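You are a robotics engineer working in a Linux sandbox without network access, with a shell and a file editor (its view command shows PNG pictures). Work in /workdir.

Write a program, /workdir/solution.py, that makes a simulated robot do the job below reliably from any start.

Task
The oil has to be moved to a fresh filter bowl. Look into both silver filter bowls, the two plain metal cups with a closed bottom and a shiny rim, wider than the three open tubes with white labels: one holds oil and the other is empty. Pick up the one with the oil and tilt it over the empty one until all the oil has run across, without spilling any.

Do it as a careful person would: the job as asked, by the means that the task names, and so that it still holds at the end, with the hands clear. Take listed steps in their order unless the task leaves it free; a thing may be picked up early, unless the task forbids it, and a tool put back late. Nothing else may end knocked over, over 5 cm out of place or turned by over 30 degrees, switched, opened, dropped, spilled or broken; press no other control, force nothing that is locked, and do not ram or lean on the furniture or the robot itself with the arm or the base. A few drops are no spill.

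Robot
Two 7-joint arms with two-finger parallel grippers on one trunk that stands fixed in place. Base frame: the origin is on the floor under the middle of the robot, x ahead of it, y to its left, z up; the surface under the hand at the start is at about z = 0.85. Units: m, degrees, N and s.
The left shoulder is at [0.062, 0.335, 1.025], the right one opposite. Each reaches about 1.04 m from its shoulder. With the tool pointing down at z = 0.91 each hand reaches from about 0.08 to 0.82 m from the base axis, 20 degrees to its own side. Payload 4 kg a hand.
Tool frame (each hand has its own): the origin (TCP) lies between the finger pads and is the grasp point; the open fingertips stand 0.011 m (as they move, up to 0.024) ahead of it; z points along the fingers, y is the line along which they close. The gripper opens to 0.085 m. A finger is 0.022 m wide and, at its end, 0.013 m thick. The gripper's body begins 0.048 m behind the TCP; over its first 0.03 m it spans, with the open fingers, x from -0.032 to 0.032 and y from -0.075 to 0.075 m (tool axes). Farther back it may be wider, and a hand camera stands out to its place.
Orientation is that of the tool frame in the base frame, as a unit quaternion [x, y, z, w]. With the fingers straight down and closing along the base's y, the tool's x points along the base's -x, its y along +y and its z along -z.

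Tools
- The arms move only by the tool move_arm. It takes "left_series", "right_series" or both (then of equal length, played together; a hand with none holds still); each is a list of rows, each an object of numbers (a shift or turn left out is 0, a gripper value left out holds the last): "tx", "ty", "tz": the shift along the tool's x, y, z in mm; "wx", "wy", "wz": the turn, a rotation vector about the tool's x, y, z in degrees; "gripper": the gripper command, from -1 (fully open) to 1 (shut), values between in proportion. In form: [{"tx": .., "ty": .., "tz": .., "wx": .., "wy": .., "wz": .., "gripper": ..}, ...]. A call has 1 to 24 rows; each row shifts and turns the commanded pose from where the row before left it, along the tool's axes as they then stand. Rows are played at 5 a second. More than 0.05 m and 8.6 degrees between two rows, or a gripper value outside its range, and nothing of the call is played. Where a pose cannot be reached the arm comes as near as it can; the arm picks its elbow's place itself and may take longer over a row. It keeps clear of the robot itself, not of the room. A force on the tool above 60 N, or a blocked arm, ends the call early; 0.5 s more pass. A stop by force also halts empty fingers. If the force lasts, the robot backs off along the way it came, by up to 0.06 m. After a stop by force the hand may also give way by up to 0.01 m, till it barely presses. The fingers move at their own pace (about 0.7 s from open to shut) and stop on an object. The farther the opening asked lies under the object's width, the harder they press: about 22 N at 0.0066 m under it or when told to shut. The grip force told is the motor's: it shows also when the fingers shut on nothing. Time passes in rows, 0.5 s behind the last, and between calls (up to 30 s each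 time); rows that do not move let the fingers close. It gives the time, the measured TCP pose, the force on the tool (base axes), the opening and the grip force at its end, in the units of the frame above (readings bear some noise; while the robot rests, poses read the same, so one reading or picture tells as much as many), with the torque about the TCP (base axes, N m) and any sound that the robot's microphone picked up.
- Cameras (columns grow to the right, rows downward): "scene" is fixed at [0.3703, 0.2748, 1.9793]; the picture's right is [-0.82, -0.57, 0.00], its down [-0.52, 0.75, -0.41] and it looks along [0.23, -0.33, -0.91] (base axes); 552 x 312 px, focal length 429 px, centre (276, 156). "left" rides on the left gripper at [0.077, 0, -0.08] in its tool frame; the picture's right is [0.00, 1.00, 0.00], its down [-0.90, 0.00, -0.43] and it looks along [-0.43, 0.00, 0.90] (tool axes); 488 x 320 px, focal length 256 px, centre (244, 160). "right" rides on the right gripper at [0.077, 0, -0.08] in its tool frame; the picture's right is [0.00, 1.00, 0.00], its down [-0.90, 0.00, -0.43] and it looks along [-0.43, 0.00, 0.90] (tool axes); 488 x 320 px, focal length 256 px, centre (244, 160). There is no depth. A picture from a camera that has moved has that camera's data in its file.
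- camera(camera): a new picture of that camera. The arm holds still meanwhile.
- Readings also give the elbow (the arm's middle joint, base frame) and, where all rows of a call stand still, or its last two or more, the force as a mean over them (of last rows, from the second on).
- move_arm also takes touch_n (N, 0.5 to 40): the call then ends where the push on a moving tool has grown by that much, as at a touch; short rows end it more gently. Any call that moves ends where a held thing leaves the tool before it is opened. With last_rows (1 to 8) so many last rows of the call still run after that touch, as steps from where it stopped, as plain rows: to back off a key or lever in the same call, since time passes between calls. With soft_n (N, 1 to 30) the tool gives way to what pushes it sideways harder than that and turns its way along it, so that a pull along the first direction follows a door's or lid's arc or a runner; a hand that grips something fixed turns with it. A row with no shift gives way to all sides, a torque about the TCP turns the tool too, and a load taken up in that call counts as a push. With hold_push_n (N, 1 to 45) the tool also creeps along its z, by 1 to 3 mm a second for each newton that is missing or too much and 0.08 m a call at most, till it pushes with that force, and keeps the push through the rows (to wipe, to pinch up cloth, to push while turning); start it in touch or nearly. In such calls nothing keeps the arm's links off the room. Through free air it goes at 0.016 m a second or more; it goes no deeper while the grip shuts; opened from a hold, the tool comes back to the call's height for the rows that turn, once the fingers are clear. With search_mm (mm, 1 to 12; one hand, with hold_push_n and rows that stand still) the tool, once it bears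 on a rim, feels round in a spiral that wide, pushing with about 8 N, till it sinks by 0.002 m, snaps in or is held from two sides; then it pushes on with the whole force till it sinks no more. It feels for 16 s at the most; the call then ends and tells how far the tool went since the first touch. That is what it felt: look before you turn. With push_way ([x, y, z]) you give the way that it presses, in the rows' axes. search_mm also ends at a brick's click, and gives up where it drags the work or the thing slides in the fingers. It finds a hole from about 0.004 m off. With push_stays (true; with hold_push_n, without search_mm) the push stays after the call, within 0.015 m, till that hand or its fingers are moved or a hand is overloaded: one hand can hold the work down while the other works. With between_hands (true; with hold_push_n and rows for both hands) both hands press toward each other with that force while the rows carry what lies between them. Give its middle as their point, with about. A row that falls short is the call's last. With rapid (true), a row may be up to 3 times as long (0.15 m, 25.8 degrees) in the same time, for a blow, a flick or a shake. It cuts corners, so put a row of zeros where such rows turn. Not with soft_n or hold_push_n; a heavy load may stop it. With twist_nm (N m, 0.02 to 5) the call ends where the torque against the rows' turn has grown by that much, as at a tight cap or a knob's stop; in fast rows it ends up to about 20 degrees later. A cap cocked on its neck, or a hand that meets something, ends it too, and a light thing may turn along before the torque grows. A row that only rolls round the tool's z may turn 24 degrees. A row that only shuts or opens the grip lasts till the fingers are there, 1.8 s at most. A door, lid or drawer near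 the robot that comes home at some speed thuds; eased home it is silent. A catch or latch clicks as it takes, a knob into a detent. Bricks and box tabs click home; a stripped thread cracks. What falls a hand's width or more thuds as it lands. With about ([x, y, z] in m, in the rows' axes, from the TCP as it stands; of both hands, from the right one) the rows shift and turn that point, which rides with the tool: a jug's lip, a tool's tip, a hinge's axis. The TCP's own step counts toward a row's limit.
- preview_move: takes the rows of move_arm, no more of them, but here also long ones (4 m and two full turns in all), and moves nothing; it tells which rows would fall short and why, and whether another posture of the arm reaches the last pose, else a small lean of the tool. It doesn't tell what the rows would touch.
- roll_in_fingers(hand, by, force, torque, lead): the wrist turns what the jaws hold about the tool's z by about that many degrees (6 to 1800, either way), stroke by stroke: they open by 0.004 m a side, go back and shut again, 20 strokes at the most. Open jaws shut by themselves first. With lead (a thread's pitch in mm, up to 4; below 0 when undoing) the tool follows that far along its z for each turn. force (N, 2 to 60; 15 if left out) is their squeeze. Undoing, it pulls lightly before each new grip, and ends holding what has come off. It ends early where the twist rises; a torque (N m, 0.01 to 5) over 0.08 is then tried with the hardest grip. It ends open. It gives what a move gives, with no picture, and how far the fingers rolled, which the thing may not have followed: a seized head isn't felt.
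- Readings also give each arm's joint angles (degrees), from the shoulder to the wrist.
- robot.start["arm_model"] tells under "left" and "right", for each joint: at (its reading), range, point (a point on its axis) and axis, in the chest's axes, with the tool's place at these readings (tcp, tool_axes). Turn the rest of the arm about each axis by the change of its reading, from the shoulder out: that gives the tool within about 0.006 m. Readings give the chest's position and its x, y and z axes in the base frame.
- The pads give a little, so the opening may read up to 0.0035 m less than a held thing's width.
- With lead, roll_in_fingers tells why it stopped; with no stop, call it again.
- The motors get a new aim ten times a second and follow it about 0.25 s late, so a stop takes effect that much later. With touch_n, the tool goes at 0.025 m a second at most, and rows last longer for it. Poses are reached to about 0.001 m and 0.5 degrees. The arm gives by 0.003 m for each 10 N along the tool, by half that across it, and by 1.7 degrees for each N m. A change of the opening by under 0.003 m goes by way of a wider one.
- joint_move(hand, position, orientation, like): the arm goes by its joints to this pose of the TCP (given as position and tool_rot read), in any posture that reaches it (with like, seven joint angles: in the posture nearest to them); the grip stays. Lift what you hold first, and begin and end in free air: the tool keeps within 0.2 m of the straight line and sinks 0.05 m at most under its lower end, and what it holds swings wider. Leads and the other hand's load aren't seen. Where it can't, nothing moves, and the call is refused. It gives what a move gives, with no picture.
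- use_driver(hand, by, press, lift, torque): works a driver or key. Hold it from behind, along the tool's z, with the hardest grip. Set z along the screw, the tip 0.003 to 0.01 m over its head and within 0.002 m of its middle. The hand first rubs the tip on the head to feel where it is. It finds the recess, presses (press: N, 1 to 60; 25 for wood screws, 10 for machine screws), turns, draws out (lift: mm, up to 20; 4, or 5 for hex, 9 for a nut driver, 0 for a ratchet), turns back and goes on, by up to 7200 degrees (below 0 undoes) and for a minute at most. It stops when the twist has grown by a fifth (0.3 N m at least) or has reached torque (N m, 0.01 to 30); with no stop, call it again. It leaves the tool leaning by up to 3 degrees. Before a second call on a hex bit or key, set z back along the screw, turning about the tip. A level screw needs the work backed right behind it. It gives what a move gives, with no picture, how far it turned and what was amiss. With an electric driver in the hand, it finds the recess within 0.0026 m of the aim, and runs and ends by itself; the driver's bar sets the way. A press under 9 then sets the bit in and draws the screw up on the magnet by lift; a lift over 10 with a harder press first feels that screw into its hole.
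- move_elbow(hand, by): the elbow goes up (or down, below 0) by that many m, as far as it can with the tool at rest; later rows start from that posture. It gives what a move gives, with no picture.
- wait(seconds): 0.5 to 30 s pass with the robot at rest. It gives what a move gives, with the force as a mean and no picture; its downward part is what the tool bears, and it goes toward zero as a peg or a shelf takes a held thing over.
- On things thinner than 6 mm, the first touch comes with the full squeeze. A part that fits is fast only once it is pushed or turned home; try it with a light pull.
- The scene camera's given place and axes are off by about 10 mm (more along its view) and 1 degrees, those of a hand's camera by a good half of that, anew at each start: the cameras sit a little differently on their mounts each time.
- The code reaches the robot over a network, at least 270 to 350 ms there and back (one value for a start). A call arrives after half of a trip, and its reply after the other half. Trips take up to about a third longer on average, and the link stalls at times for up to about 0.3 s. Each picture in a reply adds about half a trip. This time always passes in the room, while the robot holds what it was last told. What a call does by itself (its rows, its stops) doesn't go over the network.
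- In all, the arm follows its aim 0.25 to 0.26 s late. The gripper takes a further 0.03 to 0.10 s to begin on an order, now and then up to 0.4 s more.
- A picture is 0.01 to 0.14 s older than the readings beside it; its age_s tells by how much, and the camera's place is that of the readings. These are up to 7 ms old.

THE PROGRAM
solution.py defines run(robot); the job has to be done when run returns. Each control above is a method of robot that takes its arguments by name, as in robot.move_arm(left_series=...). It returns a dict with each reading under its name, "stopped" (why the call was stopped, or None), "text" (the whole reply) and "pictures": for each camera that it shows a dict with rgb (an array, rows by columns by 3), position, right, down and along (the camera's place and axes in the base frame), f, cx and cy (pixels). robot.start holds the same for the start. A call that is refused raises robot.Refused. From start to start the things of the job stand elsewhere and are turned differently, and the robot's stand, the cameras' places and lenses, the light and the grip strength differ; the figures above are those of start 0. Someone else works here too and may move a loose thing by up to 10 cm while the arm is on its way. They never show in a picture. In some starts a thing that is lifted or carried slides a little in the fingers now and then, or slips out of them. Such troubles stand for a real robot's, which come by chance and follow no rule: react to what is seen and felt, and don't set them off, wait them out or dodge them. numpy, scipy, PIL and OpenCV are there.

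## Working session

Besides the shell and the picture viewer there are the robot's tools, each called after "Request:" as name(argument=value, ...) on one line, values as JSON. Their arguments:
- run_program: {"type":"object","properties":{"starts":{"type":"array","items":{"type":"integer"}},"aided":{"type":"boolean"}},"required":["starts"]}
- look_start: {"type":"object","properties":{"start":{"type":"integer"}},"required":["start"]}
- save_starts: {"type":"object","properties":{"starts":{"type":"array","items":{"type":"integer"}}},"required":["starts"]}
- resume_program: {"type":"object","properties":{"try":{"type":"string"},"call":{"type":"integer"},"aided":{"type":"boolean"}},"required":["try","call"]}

Start 0 reads:
time_s: 0.0
left_position: [0.3273, 0.1851, 1.2211]
left_tool_rot: [0.0, 1.0, 0.0, 0.0]
left_ft_force: [0.4, -0.8, 0.0]
left_moment: [0.01, 0.03, -0.02]
left_gripper_width: 0.0854
left_grasp_force: 0.0
left_joint angles: [27.5, 0.2, -0.7, 74.1, 0.0, 105.7, 151.8]
left_elbow: [0.0629, 0.3319, 1.4461]
right_position: [0.3513, -0.1349, 1.221]
right_tool_rot: [0.0, 1.0, 0.0, 0.0]
right_ft_force: [-0.3, -0.7, -0.5]
right_moment: [0.0, 0.02, -0.04]
right_gripper_width: 0.0851
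right_grasp_force: 0.0
right_joint angles: [29.7, 6.8, -4.8, 67.0, 0.6, 106.2, 145.7]
right_elbow: [0.1039, -0.3091, 1.4404]
chest position: [-0.0002, -0.0001, 1.0247]
chest axes: [[1.0, 0.0, 0.0], [0.0, 1.0, 0.0], [0.0, 0.0, 1.0]]
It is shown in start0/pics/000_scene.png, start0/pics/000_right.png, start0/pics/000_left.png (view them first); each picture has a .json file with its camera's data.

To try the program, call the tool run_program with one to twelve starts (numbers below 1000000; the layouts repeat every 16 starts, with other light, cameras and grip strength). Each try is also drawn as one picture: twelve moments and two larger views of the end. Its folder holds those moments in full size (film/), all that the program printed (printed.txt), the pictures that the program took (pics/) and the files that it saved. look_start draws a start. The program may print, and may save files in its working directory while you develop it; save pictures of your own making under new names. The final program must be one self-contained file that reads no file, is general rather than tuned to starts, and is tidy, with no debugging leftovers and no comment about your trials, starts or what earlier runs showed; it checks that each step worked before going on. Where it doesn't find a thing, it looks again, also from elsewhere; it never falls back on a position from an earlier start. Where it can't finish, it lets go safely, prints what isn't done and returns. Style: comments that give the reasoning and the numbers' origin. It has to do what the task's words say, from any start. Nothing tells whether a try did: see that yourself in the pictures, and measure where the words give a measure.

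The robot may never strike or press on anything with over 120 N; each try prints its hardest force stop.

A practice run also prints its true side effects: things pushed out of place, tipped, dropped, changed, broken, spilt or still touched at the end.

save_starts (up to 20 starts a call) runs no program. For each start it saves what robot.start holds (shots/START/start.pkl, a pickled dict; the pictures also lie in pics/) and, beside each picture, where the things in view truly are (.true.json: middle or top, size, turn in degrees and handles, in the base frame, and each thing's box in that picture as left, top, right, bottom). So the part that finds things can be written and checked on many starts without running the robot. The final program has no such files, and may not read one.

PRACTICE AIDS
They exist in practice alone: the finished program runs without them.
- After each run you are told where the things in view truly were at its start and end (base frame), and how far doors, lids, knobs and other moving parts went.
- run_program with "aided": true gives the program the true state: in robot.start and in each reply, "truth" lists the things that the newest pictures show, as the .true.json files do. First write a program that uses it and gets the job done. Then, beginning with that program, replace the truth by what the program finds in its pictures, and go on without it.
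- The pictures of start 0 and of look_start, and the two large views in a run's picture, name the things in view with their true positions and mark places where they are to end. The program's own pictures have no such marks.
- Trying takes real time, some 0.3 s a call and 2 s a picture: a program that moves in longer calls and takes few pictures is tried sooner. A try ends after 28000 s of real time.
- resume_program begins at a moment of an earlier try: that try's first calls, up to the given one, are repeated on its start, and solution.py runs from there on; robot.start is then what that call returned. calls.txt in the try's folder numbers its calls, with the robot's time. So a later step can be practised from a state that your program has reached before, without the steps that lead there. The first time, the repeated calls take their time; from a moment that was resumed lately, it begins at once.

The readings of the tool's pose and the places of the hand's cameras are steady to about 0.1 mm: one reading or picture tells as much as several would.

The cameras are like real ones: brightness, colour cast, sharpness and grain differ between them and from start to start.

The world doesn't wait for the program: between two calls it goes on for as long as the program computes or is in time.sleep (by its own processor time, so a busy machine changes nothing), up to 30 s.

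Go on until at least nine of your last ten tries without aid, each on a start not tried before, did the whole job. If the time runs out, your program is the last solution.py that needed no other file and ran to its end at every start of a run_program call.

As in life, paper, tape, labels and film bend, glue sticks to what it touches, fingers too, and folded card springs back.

```bash
cd /workdir; ls -laR . | head -50; cat start0/pics/*.json; nproc; python3 -c "import cv2, scipy, numpy; print(cv2.__version__, scipy.__version__, numpy.__version__)"
```

```text
.:
total 16
drwxr-xr-x  4 agent agent 4096 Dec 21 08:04 .
drwxr-xr-x 22 root  root  4096 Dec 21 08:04 ..
drwxr-xr-x  2 agent agent 4096 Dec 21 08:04 pics
drwxr-xr-x  3 agent agent 4096 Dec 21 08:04 start0

./pics:
total 8
drwxr-xr-x 2 agent agent 4096 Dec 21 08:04 .
drwxr-xr-x 4 agent agent 4096 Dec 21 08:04 ..

./start0:
total 12
drwxr-xr-x 3 agent agent 4096 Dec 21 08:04 .
drwxr-xr-x 4 agent agent 4096 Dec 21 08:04 ..
drwxr-xr-x 2 agent agent 4096 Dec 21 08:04 pics

./start0/pics:
total 632
drwxr-xr-x 2 agent agent   4096 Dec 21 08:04 .
drwxr-xr-x 3 agent agent   4096 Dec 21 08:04 ..
-rw-r--r-- 1 agent agent    196 Jan  1  1970 000_left.json
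-rw-r--r-- 1 agent agent 197912 Jan  1  1970 000_left.png
-rw-r--r-- 1 agent agent    196 Jan  1  1970 000_right.json
-rw-r--r-- 1 agent agent 187553 Jan  1  1970 000_right.png
-rw-r--r-- 1 agent agent    199 Jan  1  1970 000_scene.json
-rw-r--r-- 1 agent agent 235261 Jan  1  1970 000_scene.png
{"position": [0.2499, 0.1859, 1.3001], "right": [0.0002, 1.0, -0.0017], "down": [0.9034, 0.0005, 0.4288], "along": [0.4288, -0.0017, -0.9034], "f": 256.3, "cx": 244.0, "cy": 160.0, "age_s": 0.098}{"position": [0.2747, -0.1338, 1.301], "right": [0.0003, 1.0, -0.0014], "down": [0.9035, 0.0003, 0.4288], "along": [0.4288, -0.0014, -0.9035], "f": 256.3, "cx": 244.0, "cy": 160.0, "age_s": 0.077}{"position": [0.3703, 0.2748, 1.9793], "right": [-0.8199, -0.5725, 0.0], "down": [-0.5231, 0.7491, -0.4065], "along": [0.2328, -0.3333, -0.9136], "f": 428.6, "cx": 276.0, "cy": 156.0, "age_s": 0.097}2
4.12.0 1.16.1 2.3.5
```

View /workdir/start0/pics/000_scene.png

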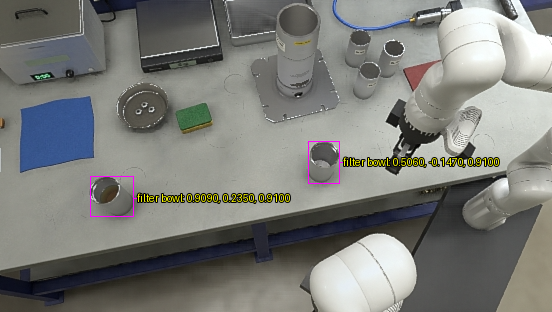

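View /workdir/start0/pics/000_right.png

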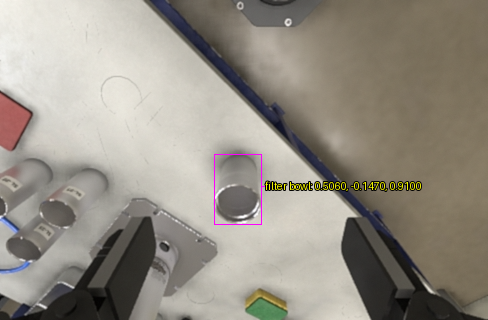

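View /workdir/start0/pics/000_left.png

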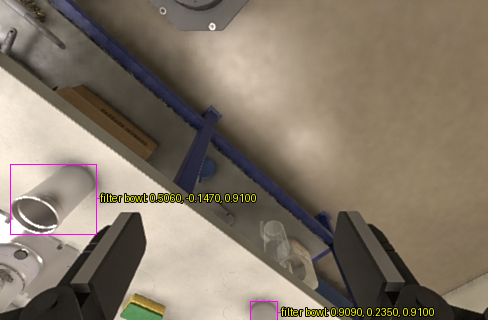

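Request:
save_starts(starts=[0,1,2,3,4,5,6,7,8,9,10,11,12,13,14,15])

```text
shots/0: start.pkl, pics/000_scene.true.json, pics/000_right.true.json, pics/000_left.true.json
shots/1: start.pkl, pics/000_scene.true.json, pics/000_right.true.json, pics/000_left.true.json
shots/2: start.pkl, pics/000_scene.true.json, pics/000_right.true.json, pics/000_left.true.json
shots/3: start.pkl, pics/000_scene.true.json, pics/000_right.true.json, pics/000_left.true.json
shots/4: start.pkl, pics/000_scene.true.json, pics/000_right.true.json, pics/000_left.true.json
shots/5: start.pkl, pics/000_scene.true.json, pics/000_right.true.json, pics/000_left.true.json
shots/6: start.pkl, pics/000_scene.true.json, pics/000_right.true.json, pics/000_left.true.json
shots/7: start.pkl, pics/000_scene.true.json, pics/000_right.true.json, pics/000_left.true.json
shots/8: start.pkl, pics/000_scene.true.json, pics/000_right.true.json, pics/000_left.true.json
shots/9: start.pkl, pics/000_scene.true.json, pics/000_right.true.json, pics/000_left.true.json
shots/10: start.pkl, pics/000_scene.true.json, pics/000_right.true.json, pics/000_left.true.json
shots/11: start.pkl, pics/000_scene.true.json, pics/000_right.true.json, pics/000_left.true.json
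shots/12: start.pkl, pics/000_scene.true.json, pics/000_right.true.json, pics/000_left.true.json
shots/13: start.pkl, pics/000_scene.true.json, pics/000_right.true.json, pics/000_left.true.json
shots/14: start.pkl, pics/000_scene.true.json, pics/000_right.true.json, pics/000_left.true.json
shots/15: start.pkl, pics/000_scene.true.json, pics/000_right.true.json, pics/000_left.true.json
```

```bash
cd /workdir; ls -R shots/0; for c in scene left right; do cat shots/0/pics/000_$c.true.json; echo; done; python3 -c "
import pickle
s=pickle.load(open('shots/0/start.pkl','rb'))
for k,v in s.items():
    if k=='pictures':
        for c,p in v.items(): print(c,{a:(b if a!='rgb' else b.shape) for a,b in p.items()})
    else: print(k,repr(v))
"
```

```text
shots/0:
pics
start.pkl

shots/0/pics:
000_left.json
000_left.png
000_left.true.json
000_right.json
000_right.png
000_right.true.json
000_scene.json
000_scene.png
000_scene.true.json
{"time_s": 0.0, "things": [{"name": "filter bowl", "centre": [0.909, 0.235, 0.91], "size": [0.074, 0.072, 0.12], "yaw": 160.0, "tilt": 0, "foot_top_z": [0.85, 0.97], "box": [90, 176, 133, 216]}, {"name": "filter bowl", "centre": [0.506, -0.147, 0.91], "size": [0.074, 0.072, 0.12], "yaw": -90.0, "tilt": 0, "foot_top_z": [0.85, 0.97], "box": [308, 141, 339, 183]}]}
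{"time_s": 0.0, "things": [{"name": "filter bowl", "centre": [0.909, 0.235, 0.91], "size": [0.074, 0.072, 0.12], "yaw": 160.0, "tilt": 0, "foot_top_z": [0.85, 0.97], "box": [250, 301, 277, 320]}, {"name": "filter bowl", "centre": [0.506, -0.147, 0.91], "size": [0.074, 0.072, 0.12], "yaw": -90.0, "tilt": 0, "foot_top_z": [0.85, 0.97], "box": [10, 164, 96, 234]}]}
{"time_s": 0.0, "things": [{"name": "filter bowl", "centre": [0.909, 0.235, 0.91], "size": [0.074, 0.072, 0.12], "yaw": 160.0, "tilt": 0, "foot_top_z": [0.85, 0.97]}, {"name": "filter bowl", "centre": [0.506, -0.147, 0.91], "size": [0.074, 0.072, 0.12], "yaw": -90.0, "tilt": 0, "foot_top_z": [0.85, 0.97], "box": [214, 154, 261, 224]}]}
stopped None
text 'time_s: 0.0\nleft_position: [0.3273, 0.1851, 1.2211]\nleft_tool_rot: [0.0, 1.0, 0.0, 0.0]\nleft_ft_force: [0.4, -0.8, 0.0]\nleft_moment: [0.01, 0.03, -0.02]\nleft_gripper_width: 0.0854\nleft_grasp_force: 0.0\nleft_joint angles: [27.5, 0.2, -0.7, 74.1, 0.0, 105.7, 151.8]\nleft_elbow: [0.0629, 0.3319, 1.4461]\nright_position: [0.3513, -0.1349, 1.221]\nright_tool_rot: [0.0, 1.0, 0.0, 0.0]\nright_ft_force: [-0.3, -0.7, -0.5]\nright_moment: [0.0, 0.02, -0.04]\nright_gripper_width: 0.0851\nright_grasp_force: 0.0\nright_joint angles: [29.7, 6.8, -4.8, 67.0, 0.6, 106.2, 145.7]\nright_elbow: [0.1039, -0.3091, 1.4404]\nchest position: [-0.0002, -0.0001, 1.0247]\nchest axes: [[1.0, 0.0, 0.0], [0.0, 1.0, 0.0], [0.0, 0.0, 1.0]]'
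time_s 0.0
left_position [0.3273, 0.1851, 1.2211]
left_tool_rot [0.0, 1.0, 0.0, 0.0]
left_ft_force [0.4, -0.8, 0.0]
left_moment [0.01, 0.03, -0.02]
left_gripper_width 0.0854
left_grasp_force 0.0
left_joint angles [27.5, 0.2, -0.7, 74.1, 0.0, 105.7, 151.8]
left_elbow [0.0629, 0.3319, 1.4461]
right_position [0.3513, -0.1349, 1.221]
right_tool_rot [0.0, 1.0, 0.0, 0.0]
right_ft_force [-0.3, -0.7, -0.5]
right_moment [0.0, 0.02, -0.04]
right_gripper_width 0.0851
right_grasp_force 0.0
right_joint angles [29.7, 6.8, -4.8, 67.0, 0.6, 106.2, 145.7]
right_elbow [0.1039, -0.3091, 1.4404]
chest position [-0.0002, -0.0001, 1.0247]
chest axes [[1.0, 0.0, 0.0], [0.0, 1.0, 0.0], [0.0, 0.0, 1.0]]
scene {'position': array([0.3703, 0.2748, 1.9793]), 'right': array([-0.8199, -0.5725,  0.    ]), 'down': array([-0.5231,  0.7491, -0.4065]), 'along': array([ 0.2328, -0.3333, -0.9136]), 'f': 428.6, 'cx': 276.0, 'cy': 156.0, 'age_s': 0.097, 'rgb': (312, 552, 3)}
right {'position': array([ 0.2747, -0.1338,  1.301 ]), 'right': array([ 3.0e-04,  1.0e+00, -1.4e-03]), 'down': array([9.035e-01, 3.000e-04, 4.288e-01]), 'along': array([ 0.4288, -0.0014, -0.9035]), 'f': 256.3, 'cx': 244.0, 'cy': 160.0, 'age_s': 0.077, 'rgb': (320, 488, 3)}
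left {'position': array([0.2499, 0.1859, 1.3001]), 'right': array([ 2.0e-04,  1.0e+00, -1.7e-03]), 'down': array([9.034e-01, 5.000e-04, 4.288e-01]), 'along': array([ 0.4288, -0.0017, -0.9034]), 'f': 256.3, 'cx': 244.0, 'cy': 160.0, 'age_s': 0.098, 'rgb': (320, 488, 3)}
arm_model {'left': {'at': [27.52, 0.22, -0.66, 74.11, 0.0, 105.68, 151.83], 'range': [[-175.0, 175.0], [-126.0, 126.0], [-175.0, 175.0], [2.0, 145.0], [-175.0, 175.0], [-117.0, 117.0], [-175.0, 175.0]], 'point': [[0.06, 0.33, -0.1284], [0.0625, 0.3348, 0.0], [0.0661, 0.34, 0.2104], [0.0639, 0.3341, 0.4208], [0.2377, 0.2337, 0.4771], [0.3276, 0.1853, 0.5057], [0.3275, 0.1852, 0.3382]], 'axis': [[0.0, 0.0, -1.0], [0.462, 0.8869, 0.0], [0.0034, -0.0018, 1.0], [0.4723, 0.8815, 0.0], [0.8487, -0.4547, 0.2701], [0.4723, 0.8815, 0.0], [-0.0001, 0.0, -1.0]], 'slides': [False, False, False, False, False, False, False], 'tcp': [0.3275, 0.1852, 0.1962], 'tool_axes': [[-1.0, 0.0001, 0.0001], [0.0001, 1.0, 0.0], [-0.0001, 0.0, -1.0]]}, 'right': {'at': [29.7, 6.82, -4.77, 66.98, 0.59, 106.21, 145.73], 'range': [[-175.0, 175.0], [-126.0, 126.0], [-175.0, 175.0], [2.0, 145.0], [-175.0, 175.0], [-117.0, 117.0], [-175.0, 175.0]], 'point': [[0.06, -0.33, -0.1284], [0.0627, -0.3347, 0.0], [0.0875, -0.3278, 0.2089], [0.1056, -0.3102, 0.4178], [0.2674, -0.1922, 0.4761], [0.3514, -0.1348, 0.5057], [0.3513, -0.1347, 0.3382]], 'axis': [[0.0, 0.0, 1.0], [-0.4954, 0.8687, 0.0], [-0.1032, -0.0588, -0.9929], [-0.5655, 0.8247, 0.0099], [-0.7935, -0.5407, -0.2793], [-0.5631, 0.8264, 0.0], [-0.0001, 0.0, 1.0]], 'slides': [False, False, False, False, False, False, False], 'tcp': [0.3513, -0.1347, 0.1962], 'tool_axes': [[-1.0, 0.0, -0.0001], [0.0, 1.0, 0.0], [0.0001, 0.0, -1.0]]}}
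```

```bash
cd /workdir; mkdir -p dev; cat > dev/mont.py <<'E'
import pickle, numpy as np, cv2, json
for g in range(4):
    ims=[]
    for i in range(g*4,g*4+4):
        s=pickle.load(open(f'shots/{i}/start.pkl','rb'))
        im=s['pictures']['scene']['rgb'][:,:,::-1].copy()
        im=cv2.resize(im,None,fx=1.6,fy=1.6,interpolation=cv2.INTER_CUBIC)
        cv2.putText(im,str(i),(5,25),0,0.9,(0,255,255),2)
        ims.append(im)
    H=max(i.shape[0] for i in ims);W=max(i.shape[1] for i in ims)
    ims=[cv2.copyMakeBorder(i,0,H-i.shape[0],0,W-i.shape[1],0) for i in ims]
    cv2.imwrite(f'dev/m{g}.png',np.vstack([np.hstack(ims[:2]),np.hstack(ims[2:])]))
for i in range(16):
    s=pickle.load(open(f'shots/{i}/start.pkl','rb'))
    p=s['pictures']['scene']
    print(i,p['position'],p['along'],p['f'],p['rgb'].shape,s['left_position'],s['right_position'], s['pictures']['left']['f'])
    print('   ',json.load(open(f'shots/{i}/pics/000_scene.true.json')))
E
python3 dev/mont.py
```

```text
0 [0.3703 0.2748 1.9793] [ 0.2328 -0.3333 -0.9136] 428.6 (312, 552, 3) [0.3273, 0.1851, 1.2211] [0.3513, -0.1349, 1.221] 256.3
    {'time_s': 0.0, 'things': [{'name': 'filter bowl', 'centre': [0.909, 0.235, 0.91], 'size': [0.074, 0.072, 0.12], 'yaw': 160.0, 'tilt': 0, 'foot_top_z': [0.85, 0.97], 'box': [90, 176, 133, 216]}, {'name': 'filter bowl', 'centre': [0.506, -0.147, 0.91], 'size': [0.074, 0.072, 0.12], 'yaw': -90.0, 'tilt': 0, 'foot_top_z': [0.85, 0.97], 'box': [308, 141, 339, 183]}]}
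1 [ 0.7843 -0.0354  1.8371] [-0.3266  0.0446 -0.9441] 417.4 (312, 552, 3) [0.3519, 0.1322, 1.2211] [0.3557, -0.1222, 1.221] 256.3
    {'time_s': 0.0, 'things': [{'name': 'filter bowl', 'centre': [0.753, 0.067, 0.91], 'size': [0.074, 0.072, 0.12], 'yaw': -14.0, 'tilt': 0, 'foot_top_z': [0.85, 0.97], 'box': [303, 262, 344, 301]}, {'name': 'filter bowl', 'centre': [0.646, -0.103, 0.91], 'size': [0.074, 0.072, 0.12], 'yaw': -90.0, 'tilt': 0, 'foot_top_z': [0.85, 0.97], 'box': [214, 221, 253, 263]}]}
2 [ 0.6067 -0.1065  1.9716] [ 0.0474  0.1777 -0.9829] 421.1 (312, 552, 3) [0.3384, 0.164, 1.221] [0.3606, -0.1071, 1.2208] 256.3
    {'time_s': 0.0, 'things': [{'name': 'filter bowl', 'centre': [0.916, 0.249, 0.91], 'size': [0.074, 0.072, 0.12], 'yaw': 113.0, 'tilt': 0, 'foot_top_z': [0.85, 0.97], 'box': [336, 41, 371, 83]}, {'name': 'filter bowl', 'centre': [0.528, -0.11, 0.91], 'size': [0.074, 0.072, 0.12], 'yaw': -115.0, 'tilt': 0, 'foot_top_z': [0.85, 0.97], 'box': [227, 219, 260, 251]}]}
3 [0.549  0.0094 1.9236] [-0.0596 -0.1417 -0.9881] 428.0 (312, 552, 3) [0.3698, 0.0691, 1.221] [0.3122, -0.2103, 1.2208] 256.3
    {'time_s': 0.0, 'things': [{'name': 'filter bowl', 'centre': [0.808, -0.035, 0.91], 'size': [0.074, 0.072, 0.12], 'yaw': 4.0, 'tilt': 0, 'foot_top_z': [0.85, 0.97], 'box': [138, 233, 183, 268]}, {'name': 'filter bowl', 'centre': [0.478, -0.223, 0.91], 'size': [0.074, 0.072, 0.12], 'yaw': -175.0, 'tilt': 0, 'foot_top_z': [0.85, 0.97], 'box': [246, 99, 278, 139]}]}
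4 [ 0.7442 -0.2293  1.8224] [-0.3953  0.0548 -0.9169] 428.6 (312, 552, 3) [0.4587, 0.033, 1.2209] [0.3192, -0.331, 1.2525] 256.3
    {'time_s': 0.0, 'things': [{'name': 'filter bowl', 'centre': [0.629, -0.073, 0.91], 'size': [0.074, 0.072, 0.12], 'yaw': 138.0, 'tilt': 0, 'foot_top_z': [0.85, 0.97], 'box': [334, 249, 378, 294]}, {'name': 'filter bowl', 'centre': [0.559, -0.365, 0.91], 'size': [0.074, 0.072, 0.12], 'yaw': -64.0, 'tilt': 0, 'foot_top_z': [0.85, 0.97], 'box': [187, 235, 230, 280]}]}
5 [ 0.7152 -0.0108  1.952 ] [-0.0878  0.1385 -0.9865] 428.6 (312, 552, 3) [0.3484, 0.1419, 1.2209] [0.3593, -0.1113, 1.2209] 256.3
    {'time_s': 0.0, 'things': [{'name': 'filter bowl', 'centre': [0.924, 0.091, 0.91], 'size': [0.074, 0.072, 0.12], 'yaw': -133.0, 'tilt': 0, 'foot_top_z': [0.85, 0.97], 'box': [342, 218, 382, 251]}, {'name': 'filter bowl', 'centre': [0.775, 0.0, 0.91], 'size': [0.074, 0.072, 0.12], 'yaw': 26.0, 'tilt': 0, 'foot_top_z': [0.85, 0.97], 'box': [273, 218, 306, 250]}]}
6 [0.6775 0.2249 1.95  ] [-0.0369 -0.251  -0.9673] 428.6 (312, 552, 3) [0.331, 0.1788, 1.221] [0.3546, -0.1259, 1.221] 256.3
    {'time_s': 0.0, 'things': [{'name': 'filter bowl', 'centre': [0.924, 0.098, 0.91], 'size': [0.074, 0.072, 0.12], 'yaw': 1.0, 'tilt': 0, 'foot_top_z': [0.85, 0.97], 'box': [137, 208, 180, 243]}, {'name': 'filter bowl', 'centre': [0.688, 0.006, 0.91], 'size': [0.074, 0.072, 0.12], 'yaw': 104.0, 'tilt': 0, 'foot_top_z': [0.85, 0.97], 'box': [236, 153, 268, 192]}]}
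7 [0.7995 0.0095 1.9021] [-0.2872  0.0882 -0.9538] 355.0 (312, 552, 3) [0.3178, 0.2012, 1.2212] [0.3623, -0.0998, 1.2519] 256.3
    {'time_s': 0.0, 'things': [{'name': 'filter bowl', 'centre': [0.856, 0.229, 0.91], 'size': [0.074, 0.072, 0.12], 'yaw': -134.0, 'tilt': 0, 'foot_top_z': [0.85, 0.97], 'box': [345, 248, 383, 279]}, {'name': 'filter bowl', 'centre': [0.786, -0.084, 0.91], 'size': [0.074, 0.072, 0.12], 'yaw': -11.0, 'tilt': 0, 'foot_top_z': [0.85, 0.97], 'box': [225, 259, 256, 290]}]}
8 [0.4338 0.0471 1.9192] [ 0.1156 -0.0694 -0.9909] 428.6 (312, 552, 3) [0.3392, 0.1625, 1.2463] [0.3418, -0.1568, 1.2208] 256.3
    {'time_s': 0.0, 'things': [{'name': 'filter bowl', 'centre': [0.781, 0.098, 0.91], 'size': [0.074, 0.072, 0.12], 'yaw': 35.0, 'tilt': 0, 'foot_top_z': [0.85, 0.97], 'box': [163, 86, 202, 127]}, {'name': 'filter bowl', 'centre': [0.559, -0.072, 0.91], 'size': [0.074, 0.072, 0.12], 'yaw': -53.0, 'tilt': 0, 'foot_top_z': [0.85, 0.97], 'box': [276, 130, 308, 167]}]}
9 [0.7816 0.1313 1.9617] [-0.1547 -0.1179 -0.9809] 324.4 (312, 552, 3) [0.3255, 0.1893, 1.2211] [0.3626, -0.1009, 1.2209] 256.3
    {'time_s': 0.0, 'things': [{'name': 'filter bowl', 'centre': [0.918, 0.182, 0.91], 'size': [0.074, 0.072, 0.12], 'yaw': -31.0, 'tilt': 0, 'foot_top_z': [0.85, 0.97], 'box': [251, 254, 276, 284]}, {'name': 'filter bowl', 'centre': [0.57, -0.116, 0.91], 'size': [0.074, 0.072, 0.12], 'yaw': 22.0, 'tilt': 0, 'foot_top_z': [0.85, 0.97], 'box': [246, 109, 269, 140]}]}
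10 [0.7109 0.1718 1.9121] [-0.2214 -0.1546 -0.9629] 294.6 (312, 552, 3) [0.3249, 0.1898, 1.2211] [0.3552, -0.123, 1.2211] 256.3
    {'time_s': 0.0, 'things': [{'name': 'filter bowl', 'centre': [0.795, 0.212, 0.91], 'size': [0.074, 0.072, 0.12], 'yaw': 35.0, 'tilt': 0, 'foot_top_z': [0.85, 0.97], 'box': [257, 254, 282, 282]}, {'name': 'filter bowl', 'centre': [0.536, -0.042, 0.91], 'size': [0.074, 0.072, 0.12], 'yaw': -134.0, 'tilt': 0, 'foot_top_z': [0.85, 0.97], 'box': [242, 142, 265, 170]}]}
11 [0.6948 0.1824 1.9944] [-0.0506 -0.1457 -0.988 ] 352.2 (312, 552, 3) [0.3258, 0.188, 1.2208] [0.3521, -0.1324, 1.2466] 256.3
    {'time_s': 0.0, 'things': [{'name': 'filter bowl', 'centre': [0.951, 0.241, 0.91], 'size': [0.074, 0.072, 0.12], 'yaw': -146.0, 'tilt': 0, 'foot_top_z': [0.85, 0.97], 'box': [180, 238, 213, 268]}, {'name': 'filter bowl', 'centre': [0.668, -0.018, 0.91], 'size': [0.074, 0.072, 0.12], 'yaw': -39.0, 'tilt': 0, 'foot_top_z': [0.85, 0.97], 'box': [246, 124, 271, 154]}]}
12 [ 0.508  -0.2797  1.8674] [ 0.0321  0.2862 -0.9576] 428.6 (312, 552, 3) [0.3542, 0.1272, 1.2211] [0.3518, -0.1332, 1.2209] 256.3
    {'time_s': 0.0, 'things': [{'name': 'filter bowl', 'centre': [0.691, 0.122, 0.91], 'size': [0.074, 0.072, 0.12], 'yaw': 135.0, 'tilt': 0, 'foot_top_z': [0.85, 0.97], 'box': [314, 84, 350, 132]}, {'name': 'filter bowl', 'centre': [0.431, -0.159, 0.91], 'size': [0.074, 0.072, 0.12], 'yaw': 29.0, 'tilt': 0, 'foot_top_z': [0.85, 0.97], 'box': [211, 219, 250, 259]}]}
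13 [ 0.6201 -0.2173  1.8346] [-0.1569  0.2632 -0.9519] 428.6 (312, 552, 3) [0.3597, 0.1099, 1.2208] [0.335, -0.1712, 1.2209] 256.3
    {'time_s': 0.0, 'things': [{'name': 'filter bowl', 'centre': [0.702, 0.047, 0.91], 'size': [0.074, 0.072, 0.12], 'yaw': 166.0, 'tilt': 0, 'foot_top_z': [0.85, 0.97], 'box': [352, 183, 396, 226]}, {'name': 'filter bowl', 'centre': [0.61, -0.122, 0.91], 'size': [0.074, 0.072, 0.12], 'yaw': -104.0, 'tilt': 0, 'foot_top_z': [0.85, 0.97], 'box': [281, 230, 318, 269]}]}
14 [0.6145 0.1274 2.0049] [ 0.0637 -0.2485 -0.9665] 428.6 (312, 552, 3) [0.3531, 0.1296, 1.2211] [0.3444, -0.1512, 1.2209] 256.3
    {'time_s': 0.0, 'things': [{'name': 'filter bowl', 'centre': [0.996, 0.057, 0.91], 'size': [0.074, 0.072, 0.12], 'yaw': -44.0, 'tilt': 0, 'foot_top_z': [0.85, 0.97], 'box': [122, 188, 163, 222]}, {'name': 'filter bowl', 'centre': [0.564, -0.192, 0.91], 'size': [0.074, 0.072, 0.12], 'yaw': 155.0, 'tilt': 0, 'foot_top_z': [0.85, 0.97], 'box': [314, 135, 347, 173]}]}
15 [1.0512 0.1178 2.2555] [-0.324  -0.0632 -0.944 ] 428.6 (312, 552, 3) [0.3517, 0.1334, 1.221] [0.365, -0.0909, 1.2211] 256.3
    {'time_s': 0.0, 'things': [{'name': 'filter bowl', 'centre': [0.933, 0.193, 0.91], 'size': [0.074, 0.072, 0.12], 'yaw': -151.0, 'tilt': 0, 'foot_top_z': [0.85, 0.97], 'box': [300, 254, 326, 281]}, {'name': 'filter bowl', 'centre': [0.501, -0.107, 0.91], 'size': [0.074, 0.072, 0.12], 'yaw': -66.0, 'tilt': 0, 'foot_top_z': [0.85, 0.97], 'box': [231, 107, 255, 140]}]}
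```

View /workdir/dev/m0.png

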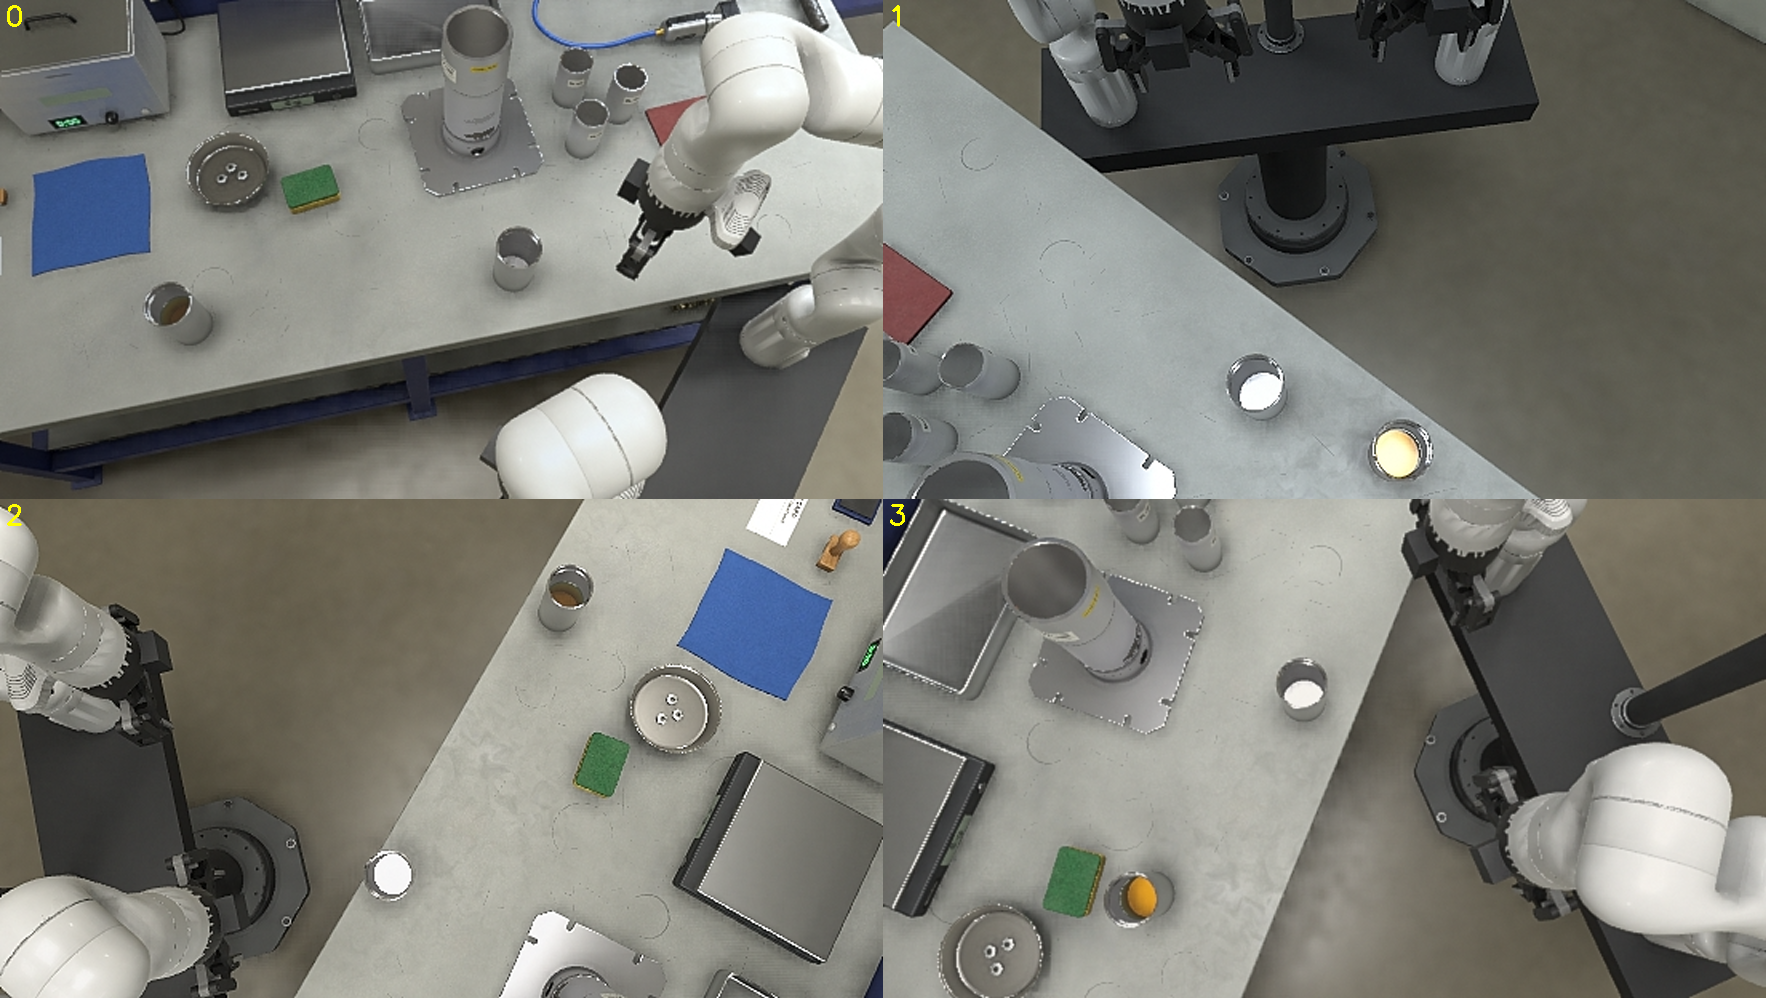

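View /workdir/dev/m1.png

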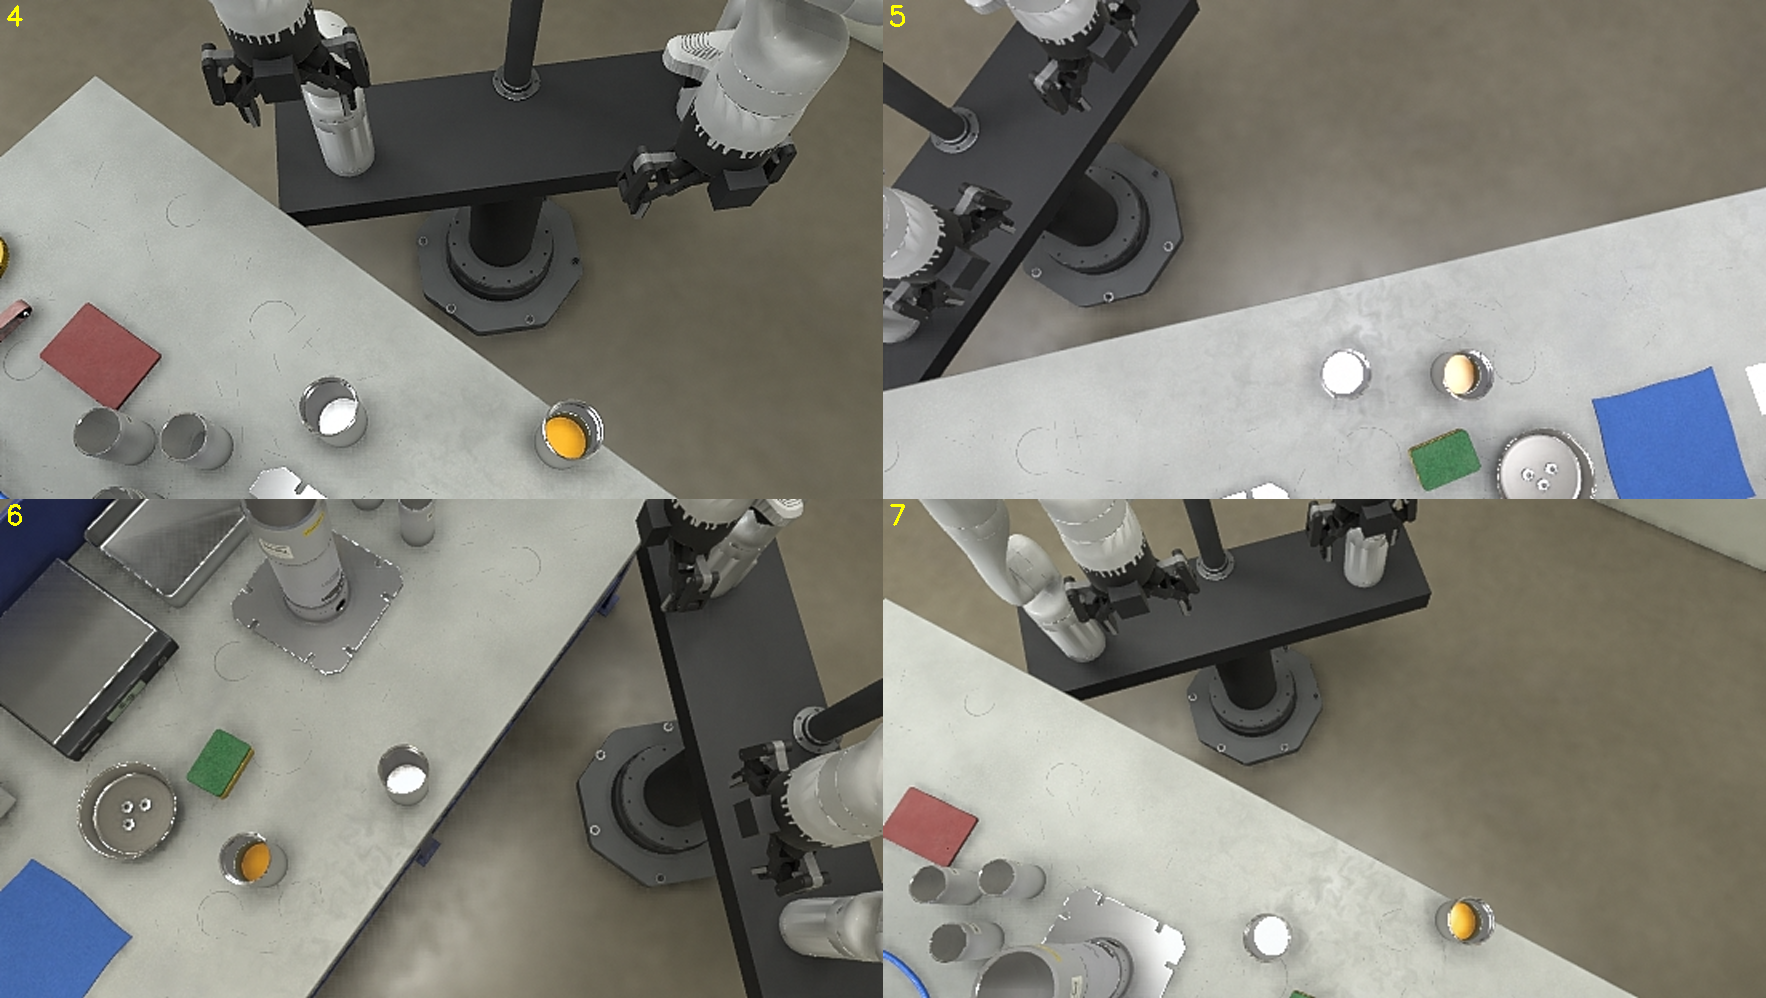

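View /workdir/dev/m2.png

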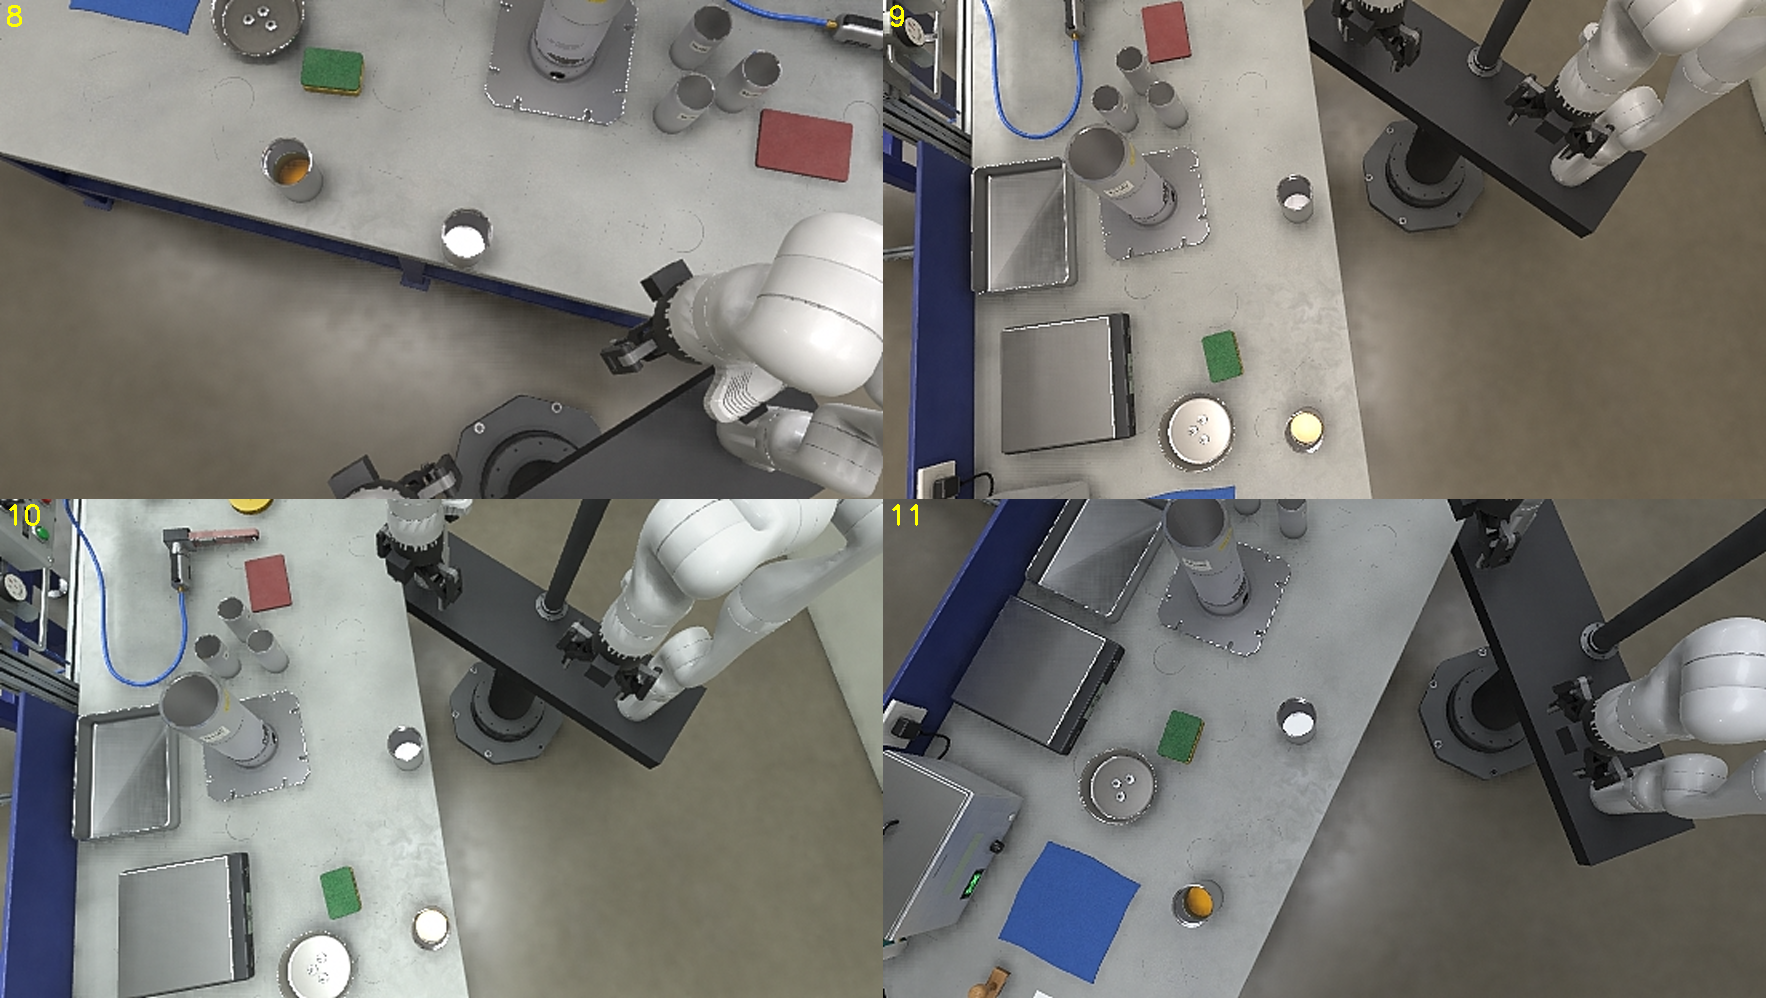

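View /workdir/dev/m3.png

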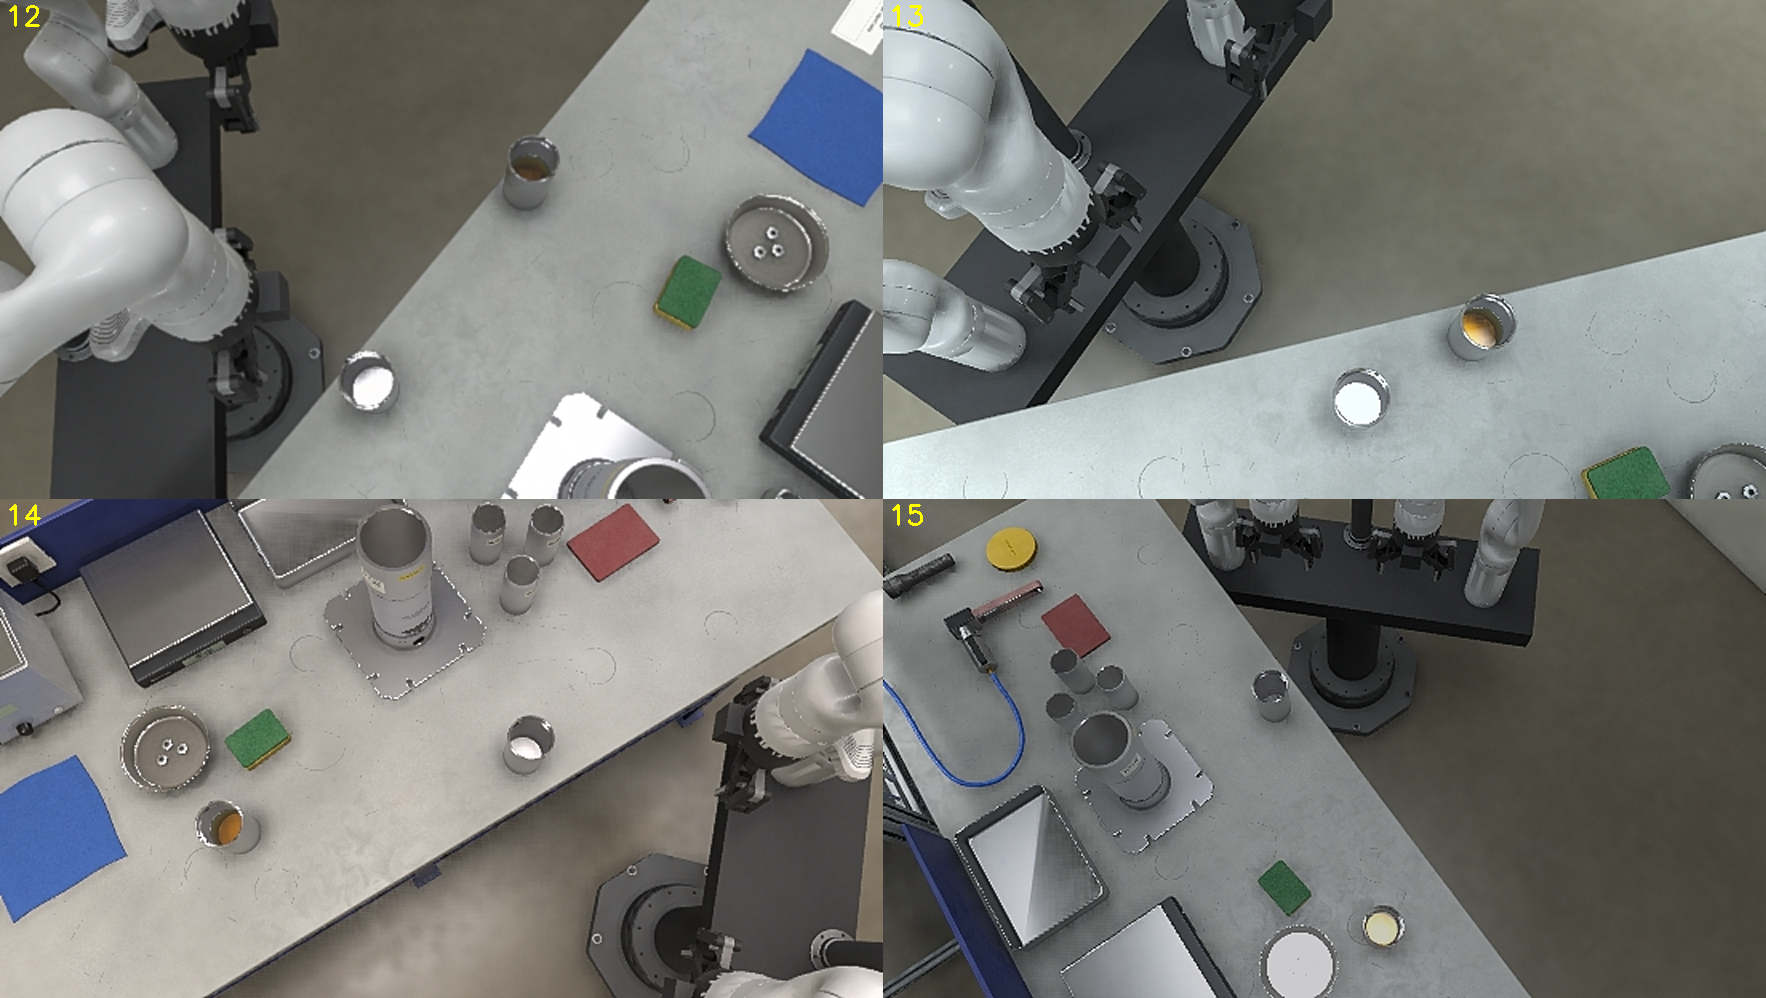

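```bash
cd /workdir; cat > dev/mont2.py <<'E'
import pickle, numpy as np, cv2, json
ims=[]
for i in range(12):
    s=pickle.load(open(f'shots/{i}/start.pkl','rb'))
    im=s['pictures']['left' if i%2 else 'right']['rgb'][:,:,::-1].copy()
    cv2.putText(im,str(i),(5,25),0,0.9,(0,255,255),2)
    ims.append(im)
cv2.imwrite('dev/m0.png',np.vstack([np.hstack(ims[k:k+3]) for k in range(0,12,3)]))
for i in range(16):
    s=pickle.load(open(f'shots/{i}/start.pkl','rb'))
    print(i,s['left_joint angles'],s['right_joint angles'])
E
python3 dev/mont2.py
```

```text
0 [27.5, 0.2, -0.7, 74.1, 0.0, 105.7, 151.8] [29.7, 6.8, -4.8, 67.0, 0.6, 106.2, 145.7]
1 [31.2, 7.0, -3.2, 66.7, 0.4, 106.3, 145.7] [31.3, 8.3, -4.5, 65.2, 0.7, 106.5, 144.4]
2 [30.5, 2.9, 0.0, 71.3, 0.0, 105.8, 149.5] [36.1, 10.1, -0.3, 63.0, 0.0, 106.9, 143.6]
3 [41.6, 14.6, 2.6, 57.1, -0.7, 108.3, 140.7] [82.4, -7.1, 48.6, 78.7, 5.5, 106.0, 147.5]
4 [34.2, 31.4, -7.2, 31.1, 4.2, 117.5, 141.6] [97.3, -22.8, 56.7, 73.8, 21.4, 117.5, 147.5]
5 [22.1, 6.3, -12.9, 67.8, 1.4, 106.1, 145.5] [35.0, 9.5, -1.3, 63.7, 0.3, 106.8, 143.8]
6 [28.6, 1.1, -0.4, 73.2, 0.0, 105.7, 151.0] [30.9, 7.9, -4.5, 65.7, 0.6, 106.4, 144.8]
7 [109.6, -12.0, 65.6, 77.7, 11.4, 107.0, 138.8] [38.3, 12.6, 1.8, 53.8, -0.3, 113.6, 143.4]
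8 [28.8, 4.4, -2.2, 64.9, 0.1, 110.7, 149.0] [31.7, 3.9, 0.4, 70.3, 0.0, 105.8, 148.7]
9 [30.3, -0.4, 2.6, 74.7, 0.0, 105.7, 152.2] [35.3, 10.9, -2.3, 62.0, 0.5, 107.1, 142.6]
10 [35.3, -0.6, 7.6, 75.0, 0.1, 105.7, 152.3] [34.7, 8.1, -0.2, 65.4, 0.1, 106.5, 145.2]
11 [30.2, -0.2, 2.3, 74.6, 0.0, 105.7, 152.1] [20.8, 9.0, -17.1, 59.9, 2.8, 111.5, 143.2]
12 [31.5, 7.7, -3.6, 65.9, 0.5, 106.4, 145.1] [33.1, 6.8, -0.8, 66.9, 0.1, 106.2, 146.1]
13 [33.9, 9.8, -2.9, 63.4, 0.5, 106.8, 143.4] [29.9, 2.0, 0.1, 72.2, 0.0, 105.7, 150.2]
14 [23.7, 7.8, -13.0, 66.0, 1.8, 106.3, 143.9] [31.7, 4.6, -0.3, 69.5, 0.0, 105.9, 148.1]
15 [32.7, 6.8, -1.2, 66.9, 0.1, 106.2, 146.1] [36.4, 12.1, -2.1, 60.5, 0.5, 107.4, 141.7]
```

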